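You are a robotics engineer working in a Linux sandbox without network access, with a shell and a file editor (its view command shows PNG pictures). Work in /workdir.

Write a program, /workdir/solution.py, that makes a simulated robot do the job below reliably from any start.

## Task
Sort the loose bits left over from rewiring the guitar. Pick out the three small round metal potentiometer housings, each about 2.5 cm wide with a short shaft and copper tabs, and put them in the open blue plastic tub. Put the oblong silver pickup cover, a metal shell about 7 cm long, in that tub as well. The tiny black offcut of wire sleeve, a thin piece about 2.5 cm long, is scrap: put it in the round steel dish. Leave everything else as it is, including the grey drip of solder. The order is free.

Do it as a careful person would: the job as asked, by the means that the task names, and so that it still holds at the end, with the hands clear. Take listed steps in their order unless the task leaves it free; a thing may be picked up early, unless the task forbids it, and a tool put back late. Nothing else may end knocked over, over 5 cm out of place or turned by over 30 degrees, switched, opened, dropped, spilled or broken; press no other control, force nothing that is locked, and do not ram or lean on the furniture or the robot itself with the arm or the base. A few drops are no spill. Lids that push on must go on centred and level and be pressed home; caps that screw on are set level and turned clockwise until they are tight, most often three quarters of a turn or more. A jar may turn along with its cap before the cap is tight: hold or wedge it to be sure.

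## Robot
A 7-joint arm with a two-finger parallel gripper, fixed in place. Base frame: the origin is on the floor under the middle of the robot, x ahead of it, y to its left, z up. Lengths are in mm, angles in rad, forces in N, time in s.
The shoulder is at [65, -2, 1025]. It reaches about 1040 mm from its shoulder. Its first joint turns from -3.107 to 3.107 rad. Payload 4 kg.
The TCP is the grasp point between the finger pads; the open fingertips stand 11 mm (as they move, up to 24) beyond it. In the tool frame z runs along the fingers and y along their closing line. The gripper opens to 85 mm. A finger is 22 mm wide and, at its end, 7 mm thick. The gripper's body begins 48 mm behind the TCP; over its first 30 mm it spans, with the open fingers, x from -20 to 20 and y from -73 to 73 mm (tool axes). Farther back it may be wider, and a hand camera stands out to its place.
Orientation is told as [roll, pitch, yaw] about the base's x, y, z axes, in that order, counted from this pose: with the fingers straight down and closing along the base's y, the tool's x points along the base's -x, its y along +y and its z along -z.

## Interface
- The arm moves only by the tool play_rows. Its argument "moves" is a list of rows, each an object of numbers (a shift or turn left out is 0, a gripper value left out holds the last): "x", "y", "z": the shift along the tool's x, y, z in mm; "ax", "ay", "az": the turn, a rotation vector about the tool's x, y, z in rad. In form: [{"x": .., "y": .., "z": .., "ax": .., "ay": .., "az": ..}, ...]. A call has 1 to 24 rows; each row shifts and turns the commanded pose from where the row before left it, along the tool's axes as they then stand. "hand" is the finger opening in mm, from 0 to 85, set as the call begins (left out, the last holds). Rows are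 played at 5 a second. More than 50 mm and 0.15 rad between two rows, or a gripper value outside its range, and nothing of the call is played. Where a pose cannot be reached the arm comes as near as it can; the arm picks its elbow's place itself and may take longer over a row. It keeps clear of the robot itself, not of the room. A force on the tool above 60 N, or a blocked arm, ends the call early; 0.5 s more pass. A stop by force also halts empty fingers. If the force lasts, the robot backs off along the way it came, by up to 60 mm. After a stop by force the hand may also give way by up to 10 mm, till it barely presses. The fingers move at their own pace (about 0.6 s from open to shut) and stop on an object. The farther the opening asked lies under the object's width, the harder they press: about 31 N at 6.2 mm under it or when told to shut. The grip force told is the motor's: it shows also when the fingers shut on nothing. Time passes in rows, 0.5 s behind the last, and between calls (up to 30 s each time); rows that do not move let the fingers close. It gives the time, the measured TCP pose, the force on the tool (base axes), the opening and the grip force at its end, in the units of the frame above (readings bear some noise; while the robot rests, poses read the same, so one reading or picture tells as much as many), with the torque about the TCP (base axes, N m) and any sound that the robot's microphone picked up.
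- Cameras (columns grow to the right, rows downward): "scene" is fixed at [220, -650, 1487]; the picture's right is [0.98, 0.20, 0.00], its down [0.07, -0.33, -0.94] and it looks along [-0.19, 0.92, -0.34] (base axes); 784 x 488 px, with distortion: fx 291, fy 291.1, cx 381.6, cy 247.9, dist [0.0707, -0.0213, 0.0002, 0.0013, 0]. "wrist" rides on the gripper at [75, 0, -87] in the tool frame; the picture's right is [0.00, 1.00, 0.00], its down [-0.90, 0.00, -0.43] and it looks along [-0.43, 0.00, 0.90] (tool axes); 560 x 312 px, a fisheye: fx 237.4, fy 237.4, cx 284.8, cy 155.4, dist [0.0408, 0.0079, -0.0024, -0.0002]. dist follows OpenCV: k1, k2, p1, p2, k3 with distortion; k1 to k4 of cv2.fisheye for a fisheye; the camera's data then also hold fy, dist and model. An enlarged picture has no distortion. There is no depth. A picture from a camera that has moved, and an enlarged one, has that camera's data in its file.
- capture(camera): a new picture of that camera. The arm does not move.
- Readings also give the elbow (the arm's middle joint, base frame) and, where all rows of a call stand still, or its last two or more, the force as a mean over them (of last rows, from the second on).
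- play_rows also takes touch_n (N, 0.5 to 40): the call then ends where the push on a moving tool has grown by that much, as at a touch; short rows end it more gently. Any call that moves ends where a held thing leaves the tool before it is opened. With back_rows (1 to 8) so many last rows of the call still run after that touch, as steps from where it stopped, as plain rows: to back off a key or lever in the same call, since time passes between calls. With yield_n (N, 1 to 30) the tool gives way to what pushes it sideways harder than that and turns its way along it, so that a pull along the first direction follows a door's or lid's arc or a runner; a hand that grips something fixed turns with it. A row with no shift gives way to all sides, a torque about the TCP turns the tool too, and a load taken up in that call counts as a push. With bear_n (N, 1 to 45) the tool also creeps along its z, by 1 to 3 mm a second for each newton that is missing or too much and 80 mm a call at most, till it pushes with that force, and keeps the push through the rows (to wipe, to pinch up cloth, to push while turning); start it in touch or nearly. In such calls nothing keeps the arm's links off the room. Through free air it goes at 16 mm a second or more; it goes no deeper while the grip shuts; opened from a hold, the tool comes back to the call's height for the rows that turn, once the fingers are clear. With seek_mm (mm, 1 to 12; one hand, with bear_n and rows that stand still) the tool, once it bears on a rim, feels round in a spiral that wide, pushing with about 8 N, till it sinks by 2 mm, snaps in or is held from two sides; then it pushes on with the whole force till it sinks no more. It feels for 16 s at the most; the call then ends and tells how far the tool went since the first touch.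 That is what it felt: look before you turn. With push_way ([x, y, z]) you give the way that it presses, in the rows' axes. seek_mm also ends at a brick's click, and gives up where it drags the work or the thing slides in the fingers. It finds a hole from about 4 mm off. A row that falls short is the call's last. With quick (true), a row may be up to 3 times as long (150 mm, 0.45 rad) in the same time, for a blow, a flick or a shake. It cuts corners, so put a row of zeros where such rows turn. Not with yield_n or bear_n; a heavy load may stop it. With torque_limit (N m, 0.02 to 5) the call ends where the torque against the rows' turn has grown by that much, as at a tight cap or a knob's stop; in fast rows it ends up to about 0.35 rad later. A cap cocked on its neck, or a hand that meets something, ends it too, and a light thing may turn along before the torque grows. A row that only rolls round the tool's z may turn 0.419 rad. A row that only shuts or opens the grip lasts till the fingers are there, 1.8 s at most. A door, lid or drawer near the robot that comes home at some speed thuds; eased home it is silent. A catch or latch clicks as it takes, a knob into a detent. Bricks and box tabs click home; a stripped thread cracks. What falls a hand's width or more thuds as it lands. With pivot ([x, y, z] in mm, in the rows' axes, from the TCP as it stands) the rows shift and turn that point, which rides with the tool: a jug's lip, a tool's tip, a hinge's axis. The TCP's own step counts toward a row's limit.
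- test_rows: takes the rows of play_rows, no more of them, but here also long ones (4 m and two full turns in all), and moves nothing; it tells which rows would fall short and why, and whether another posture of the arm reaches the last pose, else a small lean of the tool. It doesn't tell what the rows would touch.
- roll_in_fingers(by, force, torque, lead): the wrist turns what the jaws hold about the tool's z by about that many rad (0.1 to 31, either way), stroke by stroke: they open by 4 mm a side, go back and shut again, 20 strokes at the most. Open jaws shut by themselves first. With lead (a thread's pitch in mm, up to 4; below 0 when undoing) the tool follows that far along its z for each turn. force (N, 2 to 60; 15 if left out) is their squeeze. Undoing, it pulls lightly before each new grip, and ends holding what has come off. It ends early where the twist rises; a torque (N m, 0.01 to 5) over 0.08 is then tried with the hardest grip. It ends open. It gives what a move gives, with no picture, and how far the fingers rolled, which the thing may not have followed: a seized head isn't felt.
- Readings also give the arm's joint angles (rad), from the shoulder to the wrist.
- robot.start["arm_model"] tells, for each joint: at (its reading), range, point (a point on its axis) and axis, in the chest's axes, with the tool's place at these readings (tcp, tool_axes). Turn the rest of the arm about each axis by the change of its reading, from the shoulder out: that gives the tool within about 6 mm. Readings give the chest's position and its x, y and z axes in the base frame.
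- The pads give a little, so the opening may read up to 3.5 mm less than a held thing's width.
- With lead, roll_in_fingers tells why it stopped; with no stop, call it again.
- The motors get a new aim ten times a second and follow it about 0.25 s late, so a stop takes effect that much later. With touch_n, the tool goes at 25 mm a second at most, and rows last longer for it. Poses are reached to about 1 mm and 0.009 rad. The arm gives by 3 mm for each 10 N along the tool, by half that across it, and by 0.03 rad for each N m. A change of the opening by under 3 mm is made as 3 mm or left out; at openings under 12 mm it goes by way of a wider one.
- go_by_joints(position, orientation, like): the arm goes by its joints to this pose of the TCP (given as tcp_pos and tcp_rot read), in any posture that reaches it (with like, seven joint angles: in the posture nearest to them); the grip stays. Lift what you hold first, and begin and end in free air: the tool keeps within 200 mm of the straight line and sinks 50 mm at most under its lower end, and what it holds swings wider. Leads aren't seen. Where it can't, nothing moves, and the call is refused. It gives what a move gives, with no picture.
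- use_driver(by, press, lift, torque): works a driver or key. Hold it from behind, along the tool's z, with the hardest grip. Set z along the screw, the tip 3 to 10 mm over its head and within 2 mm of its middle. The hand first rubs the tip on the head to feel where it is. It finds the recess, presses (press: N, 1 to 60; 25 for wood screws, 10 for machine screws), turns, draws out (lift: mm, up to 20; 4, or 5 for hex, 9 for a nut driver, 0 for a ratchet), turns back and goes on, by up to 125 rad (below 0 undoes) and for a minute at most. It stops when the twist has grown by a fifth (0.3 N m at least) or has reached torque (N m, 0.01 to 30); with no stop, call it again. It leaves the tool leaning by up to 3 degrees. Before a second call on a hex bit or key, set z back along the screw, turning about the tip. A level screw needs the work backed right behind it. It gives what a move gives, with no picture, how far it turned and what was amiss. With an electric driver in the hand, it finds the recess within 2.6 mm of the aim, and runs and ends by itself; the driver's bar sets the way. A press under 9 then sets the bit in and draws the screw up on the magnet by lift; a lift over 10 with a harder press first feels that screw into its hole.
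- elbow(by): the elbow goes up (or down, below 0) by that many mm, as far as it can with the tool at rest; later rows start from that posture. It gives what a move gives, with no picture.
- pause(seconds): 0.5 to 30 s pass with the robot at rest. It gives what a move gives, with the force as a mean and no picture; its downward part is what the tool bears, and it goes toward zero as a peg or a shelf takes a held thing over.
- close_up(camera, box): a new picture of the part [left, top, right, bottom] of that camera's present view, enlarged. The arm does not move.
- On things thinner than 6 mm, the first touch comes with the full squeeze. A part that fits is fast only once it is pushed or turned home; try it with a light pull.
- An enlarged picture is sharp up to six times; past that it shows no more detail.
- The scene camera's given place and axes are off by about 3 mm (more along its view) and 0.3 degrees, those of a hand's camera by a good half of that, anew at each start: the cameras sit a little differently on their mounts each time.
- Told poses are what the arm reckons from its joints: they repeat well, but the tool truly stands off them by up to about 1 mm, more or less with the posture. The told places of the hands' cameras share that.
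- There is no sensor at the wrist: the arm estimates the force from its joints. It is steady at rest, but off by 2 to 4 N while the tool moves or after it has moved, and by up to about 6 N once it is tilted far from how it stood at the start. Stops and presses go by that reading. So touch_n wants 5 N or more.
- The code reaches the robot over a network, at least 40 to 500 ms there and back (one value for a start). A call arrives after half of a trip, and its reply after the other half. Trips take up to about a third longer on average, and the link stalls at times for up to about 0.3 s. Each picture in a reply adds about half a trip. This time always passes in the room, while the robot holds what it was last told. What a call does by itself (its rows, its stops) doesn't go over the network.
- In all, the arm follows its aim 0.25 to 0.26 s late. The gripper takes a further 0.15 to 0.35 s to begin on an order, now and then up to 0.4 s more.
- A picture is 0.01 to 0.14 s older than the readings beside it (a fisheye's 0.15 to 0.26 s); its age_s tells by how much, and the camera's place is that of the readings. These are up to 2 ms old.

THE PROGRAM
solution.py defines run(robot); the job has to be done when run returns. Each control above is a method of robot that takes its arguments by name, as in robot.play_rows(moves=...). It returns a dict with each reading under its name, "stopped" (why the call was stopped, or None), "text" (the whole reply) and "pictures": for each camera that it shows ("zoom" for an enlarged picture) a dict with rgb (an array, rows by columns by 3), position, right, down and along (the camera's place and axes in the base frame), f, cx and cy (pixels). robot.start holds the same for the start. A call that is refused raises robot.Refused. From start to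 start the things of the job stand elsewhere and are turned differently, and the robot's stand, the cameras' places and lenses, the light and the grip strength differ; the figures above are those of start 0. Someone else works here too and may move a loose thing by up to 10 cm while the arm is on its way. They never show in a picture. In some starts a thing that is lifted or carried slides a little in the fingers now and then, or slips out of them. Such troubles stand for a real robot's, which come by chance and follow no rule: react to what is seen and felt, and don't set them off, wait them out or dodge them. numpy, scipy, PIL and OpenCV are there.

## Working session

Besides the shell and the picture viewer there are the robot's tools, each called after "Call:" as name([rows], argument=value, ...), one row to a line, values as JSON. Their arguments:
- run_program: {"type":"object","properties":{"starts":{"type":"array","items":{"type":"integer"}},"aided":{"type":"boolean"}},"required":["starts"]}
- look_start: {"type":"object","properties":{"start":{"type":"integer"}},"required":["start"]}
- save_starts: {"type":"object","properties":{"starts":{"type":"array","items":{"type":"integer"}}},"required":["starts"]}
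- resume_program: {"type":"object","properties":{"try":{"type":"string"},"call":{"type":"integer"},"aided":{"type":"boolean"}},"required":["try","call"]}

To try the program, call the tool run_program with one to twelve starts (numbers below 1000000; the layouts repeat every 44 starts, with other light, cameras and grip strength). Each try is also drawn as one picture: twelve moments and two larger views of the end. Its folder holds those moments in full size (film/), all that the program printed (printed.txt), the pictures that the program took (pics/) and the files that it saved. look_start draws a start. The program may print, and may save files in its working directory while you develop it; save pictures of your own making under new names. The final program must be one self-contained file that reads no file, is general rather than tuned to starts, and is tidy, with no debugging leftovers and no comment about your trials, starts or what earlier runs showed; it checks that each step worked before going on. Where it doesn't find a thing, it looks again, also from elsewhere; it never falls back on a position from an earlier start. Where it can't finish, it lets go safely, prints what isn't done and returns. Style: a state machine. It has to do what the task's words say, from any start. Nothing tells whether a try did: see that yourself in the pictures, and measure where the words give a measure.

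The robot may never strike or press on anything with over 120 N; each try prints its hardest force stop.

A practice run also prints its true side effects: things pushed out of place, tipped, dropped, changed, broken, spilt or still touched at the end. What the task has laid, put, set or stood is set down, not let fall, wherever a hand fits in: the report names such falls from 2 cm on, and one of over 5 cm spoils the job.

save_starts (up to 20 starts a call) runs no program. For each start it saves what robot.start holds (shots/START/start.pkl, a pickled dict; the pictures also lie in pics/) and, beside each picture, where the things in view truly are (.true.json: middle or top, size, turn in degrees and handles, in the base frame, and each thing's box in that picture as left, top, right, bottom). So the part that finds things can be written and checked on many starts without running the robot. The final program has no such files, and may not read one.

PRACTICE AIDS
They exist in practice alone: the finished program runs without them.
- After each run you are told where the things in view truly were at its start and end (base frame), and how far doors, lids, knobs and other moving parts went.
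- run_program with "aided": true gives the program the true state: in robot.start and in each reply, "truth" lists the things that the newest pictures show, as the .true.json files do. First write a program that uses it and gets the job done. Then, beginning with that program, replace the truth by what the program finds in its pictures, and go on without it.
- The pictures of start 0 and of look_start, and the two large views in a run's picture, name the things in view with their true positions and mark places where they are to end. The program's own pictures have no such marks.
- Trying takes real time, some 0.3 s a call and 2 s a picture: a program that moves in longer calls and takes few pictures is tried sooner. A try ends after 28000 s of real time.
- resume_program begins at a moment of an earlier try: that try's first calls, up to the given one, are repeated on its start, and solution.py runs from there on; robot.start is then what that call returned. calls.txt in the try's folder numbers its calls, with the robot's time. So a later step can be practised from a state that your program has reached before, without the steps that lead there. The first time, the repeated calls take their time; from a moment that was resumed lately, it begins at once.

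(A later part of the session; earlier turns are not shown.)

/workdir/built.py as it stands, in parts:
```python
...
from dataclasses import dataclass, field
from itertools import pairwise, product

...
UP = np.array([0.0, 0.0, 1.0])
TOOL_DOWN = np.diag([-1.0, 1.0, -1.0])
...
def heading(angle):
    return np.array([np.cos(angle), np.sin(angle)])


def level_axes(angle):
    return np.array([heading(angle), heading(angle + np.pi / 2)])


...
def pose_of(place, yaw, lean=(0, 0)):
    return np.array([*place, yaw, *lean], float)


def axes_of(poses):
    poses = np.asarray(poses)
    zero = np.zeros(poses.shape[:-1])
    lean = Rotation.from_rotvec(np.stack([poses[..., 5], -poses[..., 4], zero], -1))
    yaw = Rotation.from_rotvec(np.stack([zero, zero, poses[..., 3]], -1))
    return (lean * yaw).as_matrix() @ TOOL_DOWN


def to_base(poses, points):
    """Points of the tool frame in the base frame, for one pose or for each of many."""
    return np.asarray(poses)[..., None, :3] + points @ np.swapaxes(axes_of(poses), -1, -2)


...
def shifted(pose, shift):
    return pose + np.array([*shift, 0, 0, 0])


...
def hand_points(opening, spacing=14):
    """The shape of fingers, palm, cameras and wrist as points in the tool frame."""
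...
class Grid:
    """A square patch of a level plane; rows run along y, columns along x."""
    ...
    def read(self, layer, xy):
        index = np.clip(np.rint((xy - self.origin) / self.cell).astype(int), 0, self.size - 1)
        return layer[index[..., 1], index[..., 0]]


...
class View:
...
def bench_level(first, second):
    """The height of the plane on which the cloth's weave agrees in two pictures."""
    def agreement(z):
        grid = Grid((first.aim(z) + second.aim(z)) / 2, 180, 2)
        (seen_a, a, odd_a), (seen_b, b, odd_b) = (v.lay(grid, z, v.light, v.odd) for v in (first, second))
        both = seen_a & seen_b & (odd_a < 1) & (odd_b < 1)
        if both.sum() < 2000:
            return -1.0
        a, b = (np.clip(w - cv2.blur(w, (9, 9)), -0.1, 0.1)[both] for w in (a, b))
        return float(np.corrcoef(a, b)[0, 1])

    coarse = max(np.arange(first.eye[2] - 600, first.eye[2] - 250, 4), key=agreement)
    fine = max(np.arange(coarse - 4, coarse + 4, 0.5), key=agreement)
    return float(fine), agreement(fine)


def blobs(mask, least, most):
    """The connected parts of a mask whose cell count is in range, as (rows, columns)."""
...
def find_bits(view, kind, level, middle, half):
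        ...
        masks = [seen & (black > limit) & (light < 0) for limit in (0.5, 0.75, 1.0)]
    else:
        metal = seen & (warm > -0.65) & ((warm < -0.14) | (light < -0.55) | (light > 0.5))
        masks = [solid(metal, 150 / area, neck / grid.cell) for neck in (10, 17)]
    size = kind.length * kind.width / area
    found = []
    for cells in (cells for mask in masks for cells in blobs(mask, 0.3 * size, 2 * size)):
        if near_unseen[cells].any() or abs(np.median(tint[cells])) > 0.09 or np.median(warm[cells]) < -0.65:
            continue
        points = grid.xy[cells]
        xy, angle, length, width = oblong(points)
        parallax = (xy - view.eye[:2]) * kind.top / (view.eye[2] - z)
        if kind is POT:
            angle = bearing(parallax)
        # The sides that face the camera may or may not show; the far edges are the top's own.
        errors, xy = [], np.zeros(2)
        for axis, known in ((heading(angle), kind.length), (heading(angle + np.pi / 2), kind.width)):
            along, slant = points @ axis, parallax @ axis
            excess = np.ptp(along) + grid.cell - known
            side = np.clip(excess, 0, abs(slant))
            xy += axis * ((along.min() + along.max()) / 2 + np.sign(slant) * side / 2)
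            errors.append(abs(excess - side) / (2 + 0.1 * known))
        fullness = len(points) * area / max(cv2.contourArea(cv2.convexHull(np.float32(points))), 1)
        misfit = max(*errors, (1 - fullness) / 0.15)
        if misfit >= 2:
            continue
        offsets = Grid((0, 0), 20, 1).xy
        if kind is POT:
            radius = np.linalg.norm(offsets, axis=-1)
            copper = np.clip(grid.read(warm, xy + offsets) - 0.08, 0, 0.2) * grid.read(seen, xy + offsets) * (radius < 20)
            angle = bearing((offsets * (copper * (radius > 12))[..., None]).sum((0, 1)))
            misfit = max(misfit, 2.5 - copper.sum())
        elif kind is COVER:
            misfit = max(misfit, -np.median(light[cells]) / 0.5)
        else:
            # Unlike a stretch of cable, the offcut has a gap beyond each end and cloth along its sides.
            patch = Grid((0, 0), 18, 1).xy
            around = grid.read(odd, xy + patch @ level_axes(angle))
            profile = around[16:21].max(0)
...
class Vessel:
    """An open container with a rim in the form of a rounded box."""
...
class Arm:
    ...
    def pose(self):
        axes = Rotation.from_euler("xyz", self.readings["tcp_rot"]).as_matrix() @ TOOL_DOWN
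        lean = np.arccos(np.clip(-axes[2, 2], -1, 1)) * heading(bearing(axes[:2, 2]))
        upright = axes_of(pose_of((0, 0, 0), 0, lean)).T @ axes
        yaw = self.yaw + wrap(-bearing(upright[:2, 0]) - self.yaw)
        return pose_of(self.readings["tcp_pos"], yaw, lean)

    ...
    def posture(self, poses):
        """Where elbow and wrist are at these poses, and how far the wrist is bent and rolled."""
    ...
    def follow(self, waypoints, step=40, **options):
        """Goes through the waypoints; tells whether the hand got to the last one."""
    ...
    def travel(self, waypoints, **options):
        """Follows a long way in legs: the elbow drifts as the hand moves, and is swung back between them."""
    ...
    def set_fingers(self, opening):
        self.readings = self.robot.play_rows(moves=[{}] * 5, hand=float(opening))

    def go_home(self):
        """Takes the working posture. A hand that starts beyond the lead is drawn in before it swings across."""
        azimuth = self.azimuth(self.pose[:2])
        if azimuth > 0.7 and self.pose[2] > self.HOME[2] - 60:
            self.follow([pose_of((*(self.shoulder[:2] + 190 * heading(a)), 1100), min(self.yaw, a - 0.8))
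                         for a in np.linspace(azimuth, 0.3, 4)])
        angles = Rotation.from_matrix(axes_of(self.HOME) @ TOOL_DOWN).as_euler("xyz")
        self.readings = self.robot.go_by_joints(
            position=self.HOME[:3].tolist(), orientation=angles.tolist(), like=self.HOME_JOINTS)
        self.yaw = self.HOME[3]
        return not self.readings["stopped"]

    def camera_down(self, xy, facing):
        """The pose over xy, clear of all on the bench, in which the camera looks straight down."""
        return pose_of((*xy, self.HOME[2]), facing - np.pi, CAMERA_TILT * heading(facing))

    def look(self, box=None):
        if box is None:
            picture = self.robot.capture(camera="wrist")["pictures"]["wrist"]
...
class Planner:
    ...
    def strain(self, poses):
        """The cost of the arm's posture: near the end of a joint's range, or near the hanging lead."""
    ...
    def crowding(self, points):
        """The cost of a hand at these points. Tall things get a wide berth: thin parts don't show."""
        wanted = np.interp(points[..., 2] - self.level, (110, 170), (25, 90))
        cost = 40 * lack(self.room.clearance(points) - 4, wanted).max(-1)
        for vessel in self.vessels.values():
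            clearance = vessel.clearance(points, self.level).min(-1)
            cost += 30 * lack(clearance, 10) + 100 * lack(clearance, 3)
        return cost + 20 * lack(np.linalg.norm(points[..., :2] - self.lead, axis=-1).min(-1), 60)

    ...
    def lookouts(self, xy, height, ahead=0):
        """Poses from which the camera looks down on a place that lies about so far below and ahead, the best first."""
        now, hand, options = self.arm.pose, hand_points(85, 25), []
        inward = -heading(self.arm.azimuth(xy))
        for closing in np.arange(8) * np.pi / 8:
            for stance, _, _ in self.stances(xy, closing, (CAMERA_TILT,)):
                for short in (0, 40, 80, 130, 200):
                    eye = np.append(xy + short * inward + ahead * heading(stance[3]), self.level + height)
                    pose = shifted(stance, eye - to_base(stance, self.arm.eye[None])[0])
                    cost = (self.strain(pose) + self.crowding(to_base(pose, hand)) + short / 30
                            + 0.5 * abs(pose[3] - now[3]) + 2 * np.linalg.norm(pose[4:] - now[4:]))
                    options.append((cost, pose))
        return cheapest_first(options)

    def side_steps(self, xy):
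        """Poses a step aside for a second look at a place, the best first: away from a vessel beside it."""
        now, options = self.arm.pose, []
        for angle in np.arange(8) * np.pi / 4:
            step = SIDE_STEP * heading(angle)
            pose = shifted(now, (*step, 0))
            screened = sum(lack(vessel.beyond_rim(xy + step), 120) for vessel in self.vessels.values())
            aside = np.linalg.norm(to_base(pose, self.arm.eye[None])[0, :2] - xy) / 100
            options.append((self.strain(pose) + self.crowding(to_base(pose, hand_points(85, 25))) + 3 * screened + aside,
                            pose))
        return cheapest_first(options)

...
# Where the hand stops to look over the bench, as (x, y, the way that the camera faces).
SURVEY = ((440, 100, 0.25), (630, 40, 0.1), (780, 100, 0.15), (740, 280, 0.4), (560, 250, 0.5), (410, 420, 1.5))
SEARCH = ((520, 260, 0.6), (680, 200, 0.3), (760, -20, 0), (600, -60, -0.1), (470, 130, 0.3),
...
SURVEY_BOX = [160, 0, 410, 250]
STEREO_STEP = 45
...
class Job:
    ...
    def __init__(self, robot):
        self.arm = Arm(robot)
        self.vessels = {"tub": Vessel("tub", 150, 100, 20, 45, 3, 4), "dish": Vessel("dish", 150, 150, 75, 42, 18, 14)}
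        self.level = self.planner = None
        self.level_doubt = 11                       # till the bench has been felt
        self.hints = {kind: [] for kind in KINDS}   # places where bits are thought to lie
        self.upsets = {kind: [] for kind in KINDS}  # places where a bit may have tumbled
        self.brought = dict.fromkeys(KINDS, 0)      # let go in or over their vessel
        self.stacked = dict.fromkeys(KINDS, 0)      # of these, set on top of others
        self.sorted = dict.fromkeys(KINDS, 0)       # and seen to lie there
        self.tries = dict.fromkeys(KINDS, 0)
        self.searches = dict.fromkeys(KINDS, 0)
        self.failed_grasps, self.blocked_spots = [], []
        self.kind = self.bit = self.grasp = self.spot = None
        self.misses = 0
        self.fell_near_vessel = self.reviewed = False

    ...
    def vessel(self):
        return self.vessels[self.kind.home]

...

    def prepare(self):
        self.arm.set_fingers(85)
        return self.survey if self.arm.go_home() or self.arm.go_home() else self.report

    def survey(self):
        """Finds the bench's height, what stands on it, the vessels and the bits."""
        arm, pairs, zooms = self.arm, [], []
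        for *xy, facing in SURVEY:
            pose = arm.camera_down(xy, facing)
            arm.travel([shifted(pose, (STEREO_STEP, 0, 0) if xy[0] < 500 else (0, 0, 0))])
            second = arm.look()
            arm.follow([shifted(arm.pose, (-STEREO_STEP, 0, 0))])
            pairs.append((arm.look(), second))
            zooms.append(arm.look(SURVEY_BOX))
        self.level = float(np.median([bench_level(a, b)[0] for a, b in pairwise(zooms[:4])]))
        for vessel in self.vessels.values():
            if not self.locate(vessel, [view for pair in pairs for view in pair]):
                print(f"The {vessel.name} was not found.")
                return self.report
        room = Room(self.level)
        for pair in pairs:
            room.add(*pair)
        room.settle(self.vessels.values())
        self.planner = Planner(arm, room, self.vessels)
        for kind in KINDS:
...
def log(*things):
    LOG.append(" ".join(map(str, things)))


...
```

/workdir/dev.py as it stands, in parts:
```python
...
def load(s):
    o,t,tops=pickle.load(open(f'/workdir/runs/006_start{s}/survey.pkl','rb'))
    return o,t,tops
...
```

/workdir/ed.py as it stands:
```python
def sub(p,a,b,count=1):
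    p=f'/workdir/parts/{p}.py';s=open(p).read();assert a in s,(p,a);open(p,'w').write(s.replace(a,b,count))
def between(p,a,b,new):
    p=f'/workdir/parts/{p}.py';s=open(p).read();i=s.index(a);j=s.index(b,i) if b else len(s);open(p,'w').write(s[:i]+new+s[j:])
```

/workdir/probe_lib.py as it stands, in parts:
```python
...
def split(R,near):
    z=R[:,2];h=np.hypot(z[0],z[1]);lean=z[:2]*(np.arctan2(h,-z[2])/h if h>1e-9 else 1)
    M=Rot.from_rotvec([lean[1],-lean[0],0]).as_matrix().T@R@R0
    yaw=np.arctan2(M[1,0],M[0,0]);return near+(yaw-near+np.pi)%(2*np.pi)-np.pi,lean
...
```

```bash
cd /workdir && ls runs/016_start70 runs/016_start70/film | head -30; cat runs/016_start70/printed.txt; head -8 runs/014_start7/calls.txt | cut -c1-250; ls shots | tr '\n' ' '; python3 - <<'E'
import pickle,glob,numpy as np
for f in sorted(glob.glob('/workdir/shots/*/start.pkl'),key=lambda f:int(f.split('/')[3])):
    s=pickle.load(open(f,'rb'))
    print(f.split('/')[3],s['tcp_pos'],np.round(s['tcp_rot'],2),s['joint angles'],s['elbow'],s['chest position'])
E
```

```text
runs/016_start70:
calls.txt
film
film.png
log.txt
pics
printed.txt
records.pkl
solution.py
track.pkl

runs/016_start70/film:
00_0s.png
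01_26s.png
02_50s.png
03_80s.png
04_100s.png
05_128s.png
06_162s.png
07_205s.png
08_257s.png
09_323s.png
10_401s.png
11_497s.png
Done: the pots and the cover are in the tub, the offcut is in the dish.
1 1.6 s play_rows
2 4.7 s play_rows
3 13.3 s go_by_joints
4 15.5 s elbow
5 16.7 s play_rows
6 16.7 s capture
7 17.9 s play_rows
8 18.0 s capture
0 1 10 11 12 13 14 15 16 17 18 19 2 20 21 22 23 24 25 26 27 28 3 30 31 32 33 4 5 6 7 8 9 0 [251.4, 410.5, 1054.1] [0. 0. 0.] [1.105, 0.349, -0.038, 1.401, 0.014, 1.389, 1.998] [129.0, 126.1, 1419.9] [-0.0, -0.1, 1024.7]
1 [396.1, 232.8, 1118.6] [ 0.  0. -0.] [0.424, 0.239, -0.239, 1.36, 0.056, 1.552, 2.482] [152.0, 35.1, 1434.1] [-0.0, 0.0, 1024.8]
2 [459.7, 137.6, 1022.6] [0. 0. 0.] [-0.274, 0.431, -0.89, 1.56, 0.342, 1.316, 2.484] [222.8, -54.0, 1408.9] [-0.1, 0.1, 1024.7]
3 [198.6, 414.6, 1051.2] [0. 0. 0.] [1.227, 0.314, -0.024, 1.463, 0.009, 1.365, 1.888] [109.0, 119.9, 1425.0] [-0.2, 0.1, 1024.8]
4 [433.9, 153.0, 1121.5] [ 0.  0. -0.] [-0.113, 0.279, -0.691, 1.354, 0.175, 1.569, 2.581] [171.0, -19.9, 1429.8] [0.1, -0.0, 1024.7]
5 [280.6, 313.1, 1097.0] [ 0.  0. -0.] [0.908, 0.171, -0.054, 1.506, 0.005, 1.466, 2.18] [108.1, 53.0, 1440.1] [0.1, 0.1, 1024.8]
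6 [452.7, 135.3, 1100.7] [ 0.  0. -0.] [-0.297, 0.372, -0.935, 1.377, 0.297, 1.538, 2.525] [199.8, -51.1, 1419.1] [0.1, 0.1, 1024.8]
7 [257.0, 356.9, 1079.3] [0. 0. 0.] [1.025, 0.232, -0.051, 1.484, 0.012, 1.424, 2.068] [114.9, 80.0, 1434.0] [-0.2, -0.1, 1024.6]
8 [437.7, -8.1, 1064.0] [ 0. -0. -0.] [2.126, -0.717, 1.372, 1.644, 0.703, 1.644, 2.389] [211.9, -226.1, 1346.3] [0.1, 0.1, 1025.0]
9 [393.2, 245.0, 1125.7] [ 0.  0. -0.] [0.543, 0.243, -0.12, 1.325, 0.03, 1.576, 2.482] [149.1, 47.0, 1433.1] [0.2, 0.1, 1024.7]
10 [317.0, 307.9, 1061.2] [ 0.  0. -0.] [0.86, 0.225, -0.014, 1.553, 0.002, 1.365, 2.265] [125.0, 66.9, 1435.0] [-0.0, -0.0, 1024.7]
11 [409.4, 174.1, 1098.9] [ 0.  0. -0.] [-0.093, 0.255, -0.728, 1.463, 0.168, 1.489, 2.508] [161.3, -16.1, 1433.0] [-0.0, -0.0, 1024.7]
12 [458.6, -34.4, 1093.3] [ 0.  0. -0.] [2.147, -0.749, 1.367, 1.494, 0.745, 1.766, 2.464] [221.9, -230.1, 1338.2] [-0.1, 0.0, 1024.8]
13 [484.2, 135.1, 1064.0] [ 0.  0. -0.] [-0.225, 0.442, -0.836, 1.384, 0.325, 1.457, 2.541] [228.9, -46.9, 1407.1] [-0.0, 0.0, 1024.7]
14 [455.1, 62.6, 1079.5] [0. 0. 0.] [-0.6, 0.4, -1.115, 1.482, 0.358, 1.482, 2.627] [185.8, -96.9, 1415.1] [-0.1, -0.0, 1024.8]
15 [415.4, -167.1, 1094.9] [0. 0. 0.] [0.038, 0.204, 0.609, 1.503, -0.117, 1.471, -2.567] [149.2, -3.0, 1436.0] [-0.1, -0.1, 1024.9]
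16 [394.7, 183.9, 1051.7] [0. 0. 0.] [-0.009, 0.241, -0.641, 1.618, 0.147, 1.333, 2.487] [156.0, -7.1, 1433.9] [0.0, -0.0, 1025.0]
17 [419.9, 186.8, 1105.8] [ 0.  0. -0.] [0.094, 0.26, -0.517, 1.401, 0.127, 1.515, 2.538] [165.1, 3.9, 1432.2] [0.1, 0.2, 1024.7]
18 [510.5, 6.0, 1059.1] [ 0. -0.  0.] [-0.639, 0.564, -1.133, 1.375, 0.506, 1.511, 2.683] [231.0, -138.1, 1383.7] [-0.0, 0.1, 1024.8]
19 [195.6, 321.1, 1100.6] [0. 0. 0.] [1.162, 0.087, -0.005, 1.592, 0.0, 1.463, 1.974] [78.9, 31.1, 1444.1] [-0.0, -0.1, 1024.8]
20 [296.0, 373.5, 1021.1] [ 0. -0. -0.] [1.005, 0.34, 0.002, 1.524, 0.0, 1.276, 2.136] [140.0, 116.0, 1421.0] [-0.0, -0.1, 1024.8]
21 [442.4, 124.6, 1028.6] [ 0.  0. -0.] [-0.424, 0.436, -1.079, 1.606, 0.393, 1.339, 2.433] [213.8, -79.1, 1408.2] [0.1, -0.0, 1024.9]
22 [429.1, 164.1, 1088.9] [ 0.  0. -0.] [0.028, 0.262, -0.517, 1.454, 0.127, 1.463, 2.597] [166.1, -3.1, 1431.9] [0.3, 0.0, 1024.8]
23 [426.3, 14.2, 1069.2] [ 0.01  0.   -0.  ] [2.138, -0.681, 1.363, 1.66, 0.658, 1.627, 2.351] [209.0, -213.9, 1356.2] [0.1, -0.1, 1024.7]
24 [438.0, -140.0, 1074.3] [-0.  0.  0.] [-0.037, 0.225, 0.412, 1.524, -0.089, 1.412, -2.688] [155.9, -8.9, 1434.1] [-0.1, -0.1, 1024.8]
25 [479.9, -71.7, 1050.9] [0. 0. 0.] [0.295, 0.314, 0.646, 1.52, -0.192, 1.372, -2.775] [190.0, 31.9, 1424.0] [0.0, -0.1, 1025.1]
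26 [458.8, 251.7, 1027.9] [ 0.  0. -0.] [0.33, 0.435, -0.36, 1.391, 0.152, 1.344, 2.449] [228.0, 50.9, 1407.0] [0.1, -0.1, 1024.9]
27 [450.3, -93.3, 1034.3] [0. 0. 0.] [0.29, 0.267, 0.688, 1.639, -0.176, 1.299, -2.714] [171.9, 26.1, 1429.8] [0.0, 0.0, 1024.8]
28 [459.8, 11.3, 1068.1] [ 0. -0. -0.] [-0.822, 0.724, -1.642, 1.511, 0.726, 1.662, 2.375] [237.0, -209.0, 1344.1] [0.1, -0.1, 1024.8]
30 [388.2, 245.9, 1121.9] [0. 0. 0.] [0.559, 0.236, -0.108, 1.346, 0.024, 1.564, 2.477] [144.9, 47.1, 1433.9] [-0.1, 0.0, 1025.0]
31 [312.5, 337.3, 1050.4] [ 0.  0. -0.] [0.906, 0.278, -0.026, 1.517, 0.007, 1.347, 2.208] [135.0, 86.9, 1430.1] [0.1, -0.0, 1024.9]
32 [282.1, 363.0, 1101.9] [0. 0. 0.] [1.033, 0.267, 0.021, 1.365, -0.007, 1.51, 2.129] [122.2, 93.0, 1431.0] [-0.0, 0.1, 1024.8]
33 [416.2, 243.6, 1089.6] [ 0.  0. -0.] [0.41, 0.3, -0.265, 1.372, 0.079, 1.48, 2.47] [174.8, 44.0, 1426.7] [-0.1, 0.3, 1024.9]
```

```bash
cd /workdir && python3 - <<'E'
from ed import *
between('40_arm','''    def go_home(self):''','''    def camera_down''','''    def go_home(self):
        """Takes the working posture. A hand that stands beyond the lead is drawn in before it swings across."""
        azimuth = self.azimuth(self.pose[:2])
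        if azimuth > 0.7 and self.pose[2] > self.HOME[2] - 60:
            self.follow([pose_of((*(self.shoulder[:2] + 190 * heading(a)), 1100), min(self.yaw, a - 0.8))
                         for a in np.linspace(azimuth, 0.3, 4)])
        angles = Rotation.from_matrix(axes_of(self.HOME) @ TOOL_DOWN).as_euler("xyz")
        try:
            self.readings = self.robot.go_by_joints(
                position=self.HOME[:3].tolist(), orientation=angles.tolist(), like=self.HOME_JOINTS)
        except self.robot.Refused:
            log("FAILED HOME")  # DBG
            self.follow([shifted(self.pose, 0.6 * (self.HOME[:3] - self.pose[:3]) + 30 * UP)])      # for another try
            return False
        self.yaw = self.HOME[3]
        return not self.readings["stopped"]

''')
sub('60_job','''SURVEY = ((440, 100, 0.25), (630, 40, 0.1), (780, 100, 0.15), (740, 280, 0.4), (560, 250, 0.5), (410, 420, 1.5))''',
'''SURVEY = ((485, 100, 0.25), (630, 40, 0.1), (780, 100, 0.15), (740, 280, 0.4), (560, 250, 0.5), (455, 420, 1.5))''')
between('60_job','''    def prepare(self):''','''        for vessel in self.vessels.values():
            if not self.locate''','''    def prepare(self):
        """Opens the hand and takes the working posture."""
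        self.preparations += 1
        if self.preparations > 4:
            print("The bench could not be surveyed.")
            return self.report
        self.arm.set_fingers(85)
        return self.survey if self.arm.go_home() else self.prepare

    def survey(self):
        """Finds the bench's height, what stands on it, the vessels and the bits."""
        arm, pairs, zooms = self.arm, [], []
        for *xy, facing in SURVEY:
            if arm.travel([arm.camera_down(xy, facing)]):
                second = arm.look()
                if arm.follow([shifted(arm.pose, (-STEREO_STEP, 0, 0))]):
                    pairs.append((arm.look(), second))
                    zooms.append(arm.look(SURVEY_BOX))
        levels = [level for level in starmap(bench_level, pairwise(zooms)) if level is not None]
        if len(levels) < 2:
            log("FAILED SURVEY")  # DBG
            return self.prepare
        self.level = float(np.median(levels))
''')
sub('60_job','''        self.misses = 0
        self.fell''','''        self.preparations = self.misses = 0
        self.fell''')
sub('10_head','from itertools import pairwise, product','from itertools import pairwise, product, starmap')
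sub('30_find','''    """The height of the plane on which the cloth's weave agrees in two pictures."""''','''    """The height of the plane on which the cloth's weave agrees in two pictures; None if there is none."""''')
sub('30_find','''    return float(fine), agreement(fine)''','''    return float(fine) if agreement(fine) > 0.45 else None''')
E
python3 -c "import dev"; awk 'length>118 && !/# DBG/ {print FILENAME": "FNR": "length": "$0}' parts/[1-6]*.py; python3 -m pyflakes built.py 2>&1 | head; python3 --version
```

```text
parts/30_find.py: 93: 122:             copper = np.clip(grid.read(warm, xy + offsets) - 0.08, 0, 0.2) * grid.read(seen, xy + offsets) * (radius < 20)
parts/30_find.py: 215: 119:         """The best fit near a guess as (score, xy, angle); None unless enough of the rim shows to fix it both ways."""
parts/30_find.py: 245: 119:     return [(grid.xy[cells] - vessel.xy) @ level_axes(vessel.angle).T for cells in blobs(foreign, least, foreign.size)]
parts/50_plan.py: 82: 126:         links = np.concatenate([np.linspace(a, b, 8) for a, b in pairwise([self.arm.shoulder, elbow, wrist, poses[..., :3]])])
parts/50_plan.py: 104: 119:         """Poses from which the camera looks down on a place that lies about so far below and ahead, the best first."""
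parts/50_plan.py: 125: 121:             options.append((self.strain(pose) + self.crowding(to_base(pose, hand_points(85, 25))) + 3 * screened + aside,
parts/50_plan.py: 144: 120:             poses[:, :2] += np.outer(off_centre * np.minimum(0.3 * (span + way.face), 12), heading(closing + np.pi / 2))
parts/60_job.py: 19: 119:         self.vessels = {"tub": Vessel("tub", 150, 100, 20, 45, 3, 4), "dish": Vessel("dish", 150, 150, 75, 42, 18, 14)}
python3.13: No module named pyflakes
Python 3.13.15
```

```bash
cd /workdir && python3 - <<'E'
from ed import *
sub('30_find','''            radius = np.linalg.norm(offsets, axis=-1)
            copper = np.clip(grid.read(warm, xy + offsets) - 0.08, 0, 0.2) * grid.read(seen, xy + offsets) * (radius < 20)
''','''            offsets = Grid((0, 0), 20, 1).xy
            radius = np.linalg.norm(offsets, axis=-1)
            copper = np.clip(grid.read(warm * seen, xy + offsets) - 0.08, 0, 0.2) * (radius < 20)
''')
sub('30_find','''            continue
        offsets = Grid((0, 0), 20, 1).xy
''','''            continue
''')
sub('30_find','''"""The best fit near a guess as (score, xy, angle); None unless enough of the rim shows to fix it both ways."""''','''"""The best fit near a guess as (score, xy, angle); None unless what shows of the rim fixes it both ways."""''')
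sub('30_find','''    return [(grid.xy[cells] - vessel.xy) @ level_axes(vessel.angle).T for cells in blobs(foreign, least, foreign.size)]''',
'''    local = (grid.xy - vessel.xy) @ level_axes(vessel.angle).T
    return [local[cells] for cells in blobs(foreign, least, foreign.size)]''')
sub('50_plan','''        links = np.concatenate([np.linspace(a, b, 8) for a, b in pairwise([self.arm.shoulder, elbow, wrist, poses[..., :3]])])
''','''        joints = [self.arm.shoulder, elbow, wrist, poses[..., :3]]
        links = np.concatenate([np.linspace(a, b, 8) for a, b in pairwise(joints)])
''')
sub('50_plan','''"""Poses from which the camera looks down on a place that lies about so far below and ahead, the best first."""''','''"""Poses that have a place about so far below and ahead of the camera, the best first."""''')
sub('50_plan','''        now, options = self.arm.pose, []
        for angle in np.arange(8)''','''        now, hand, options = self.arm.pose, hand_points(85, 25), []
        for angle in np.arange(8)''')
sub('50_plan','''            options.append((self.strain(pose) + self.crowding(to_base(pose, hand_points(85, 25))) + 3 * screened + aside,
                            pose))
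''','''            options.append((self.strain(pose) + self.crowding(to_base(pose, hand)) + 3 * screened + aside, pose))
''')
sub('50_plan','''            poses[:, :2] += np.outer(off_centre * np.minimum(0.3 * (span + way.face), 12), heading(closing + np.pi / 2))
''','''            play = np.minimum(0.3 * (span + way.face), 12)
            poses[:, :2] += np.outer(off_centre * play, heading(closing + np.pi / 2))
''')
sub('60_job','''        self.vessels = {"tub": Vessel("tub", 150, 100, 20, 45, 3, 4), "dish": Vessel("dish", 150, 150, 75, 42, 18, 14)}
''','''        self.vessels = {
            "tub": Vessel("tub", length=150, width=100, corner=20, height=45, taper=3, floor=4),
            "dish": Vessel("dish", length=150, width=150, corner=75, height=42, taper=18, floor=14),
        }
''')
E
python3 -c "import dev"; cp built.py solution.py; python3 -c "
import random; random.seed(5)
L=[l for l in range(34) if l!=29]; random.shuffle(L); print([l+44*random.randrange(2,20000) for l in L]); print(L)"
```

```text
[641436, 182763, 190757, 2659, 7757, 302072, 310730, 239211, 240118, 417188, 452294, 286845, 777545, 295336, 261982, 283962, 552611, 430859, 31155, 520833, 598269, 239388, 210151, 380438, 93984, 478577, 434564, 869639, 845178, 4960, 859389, 487278, 95276]
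[4, 31, 17, 19, 13, 12, 2, 27, 10, 24, 18, 9, 21, 8, 6, 30, 15, 11, 3, 5, 1, 28, 7, 14, 0, 33, 20, 23, 26, 32, 25, 22, 16]
```

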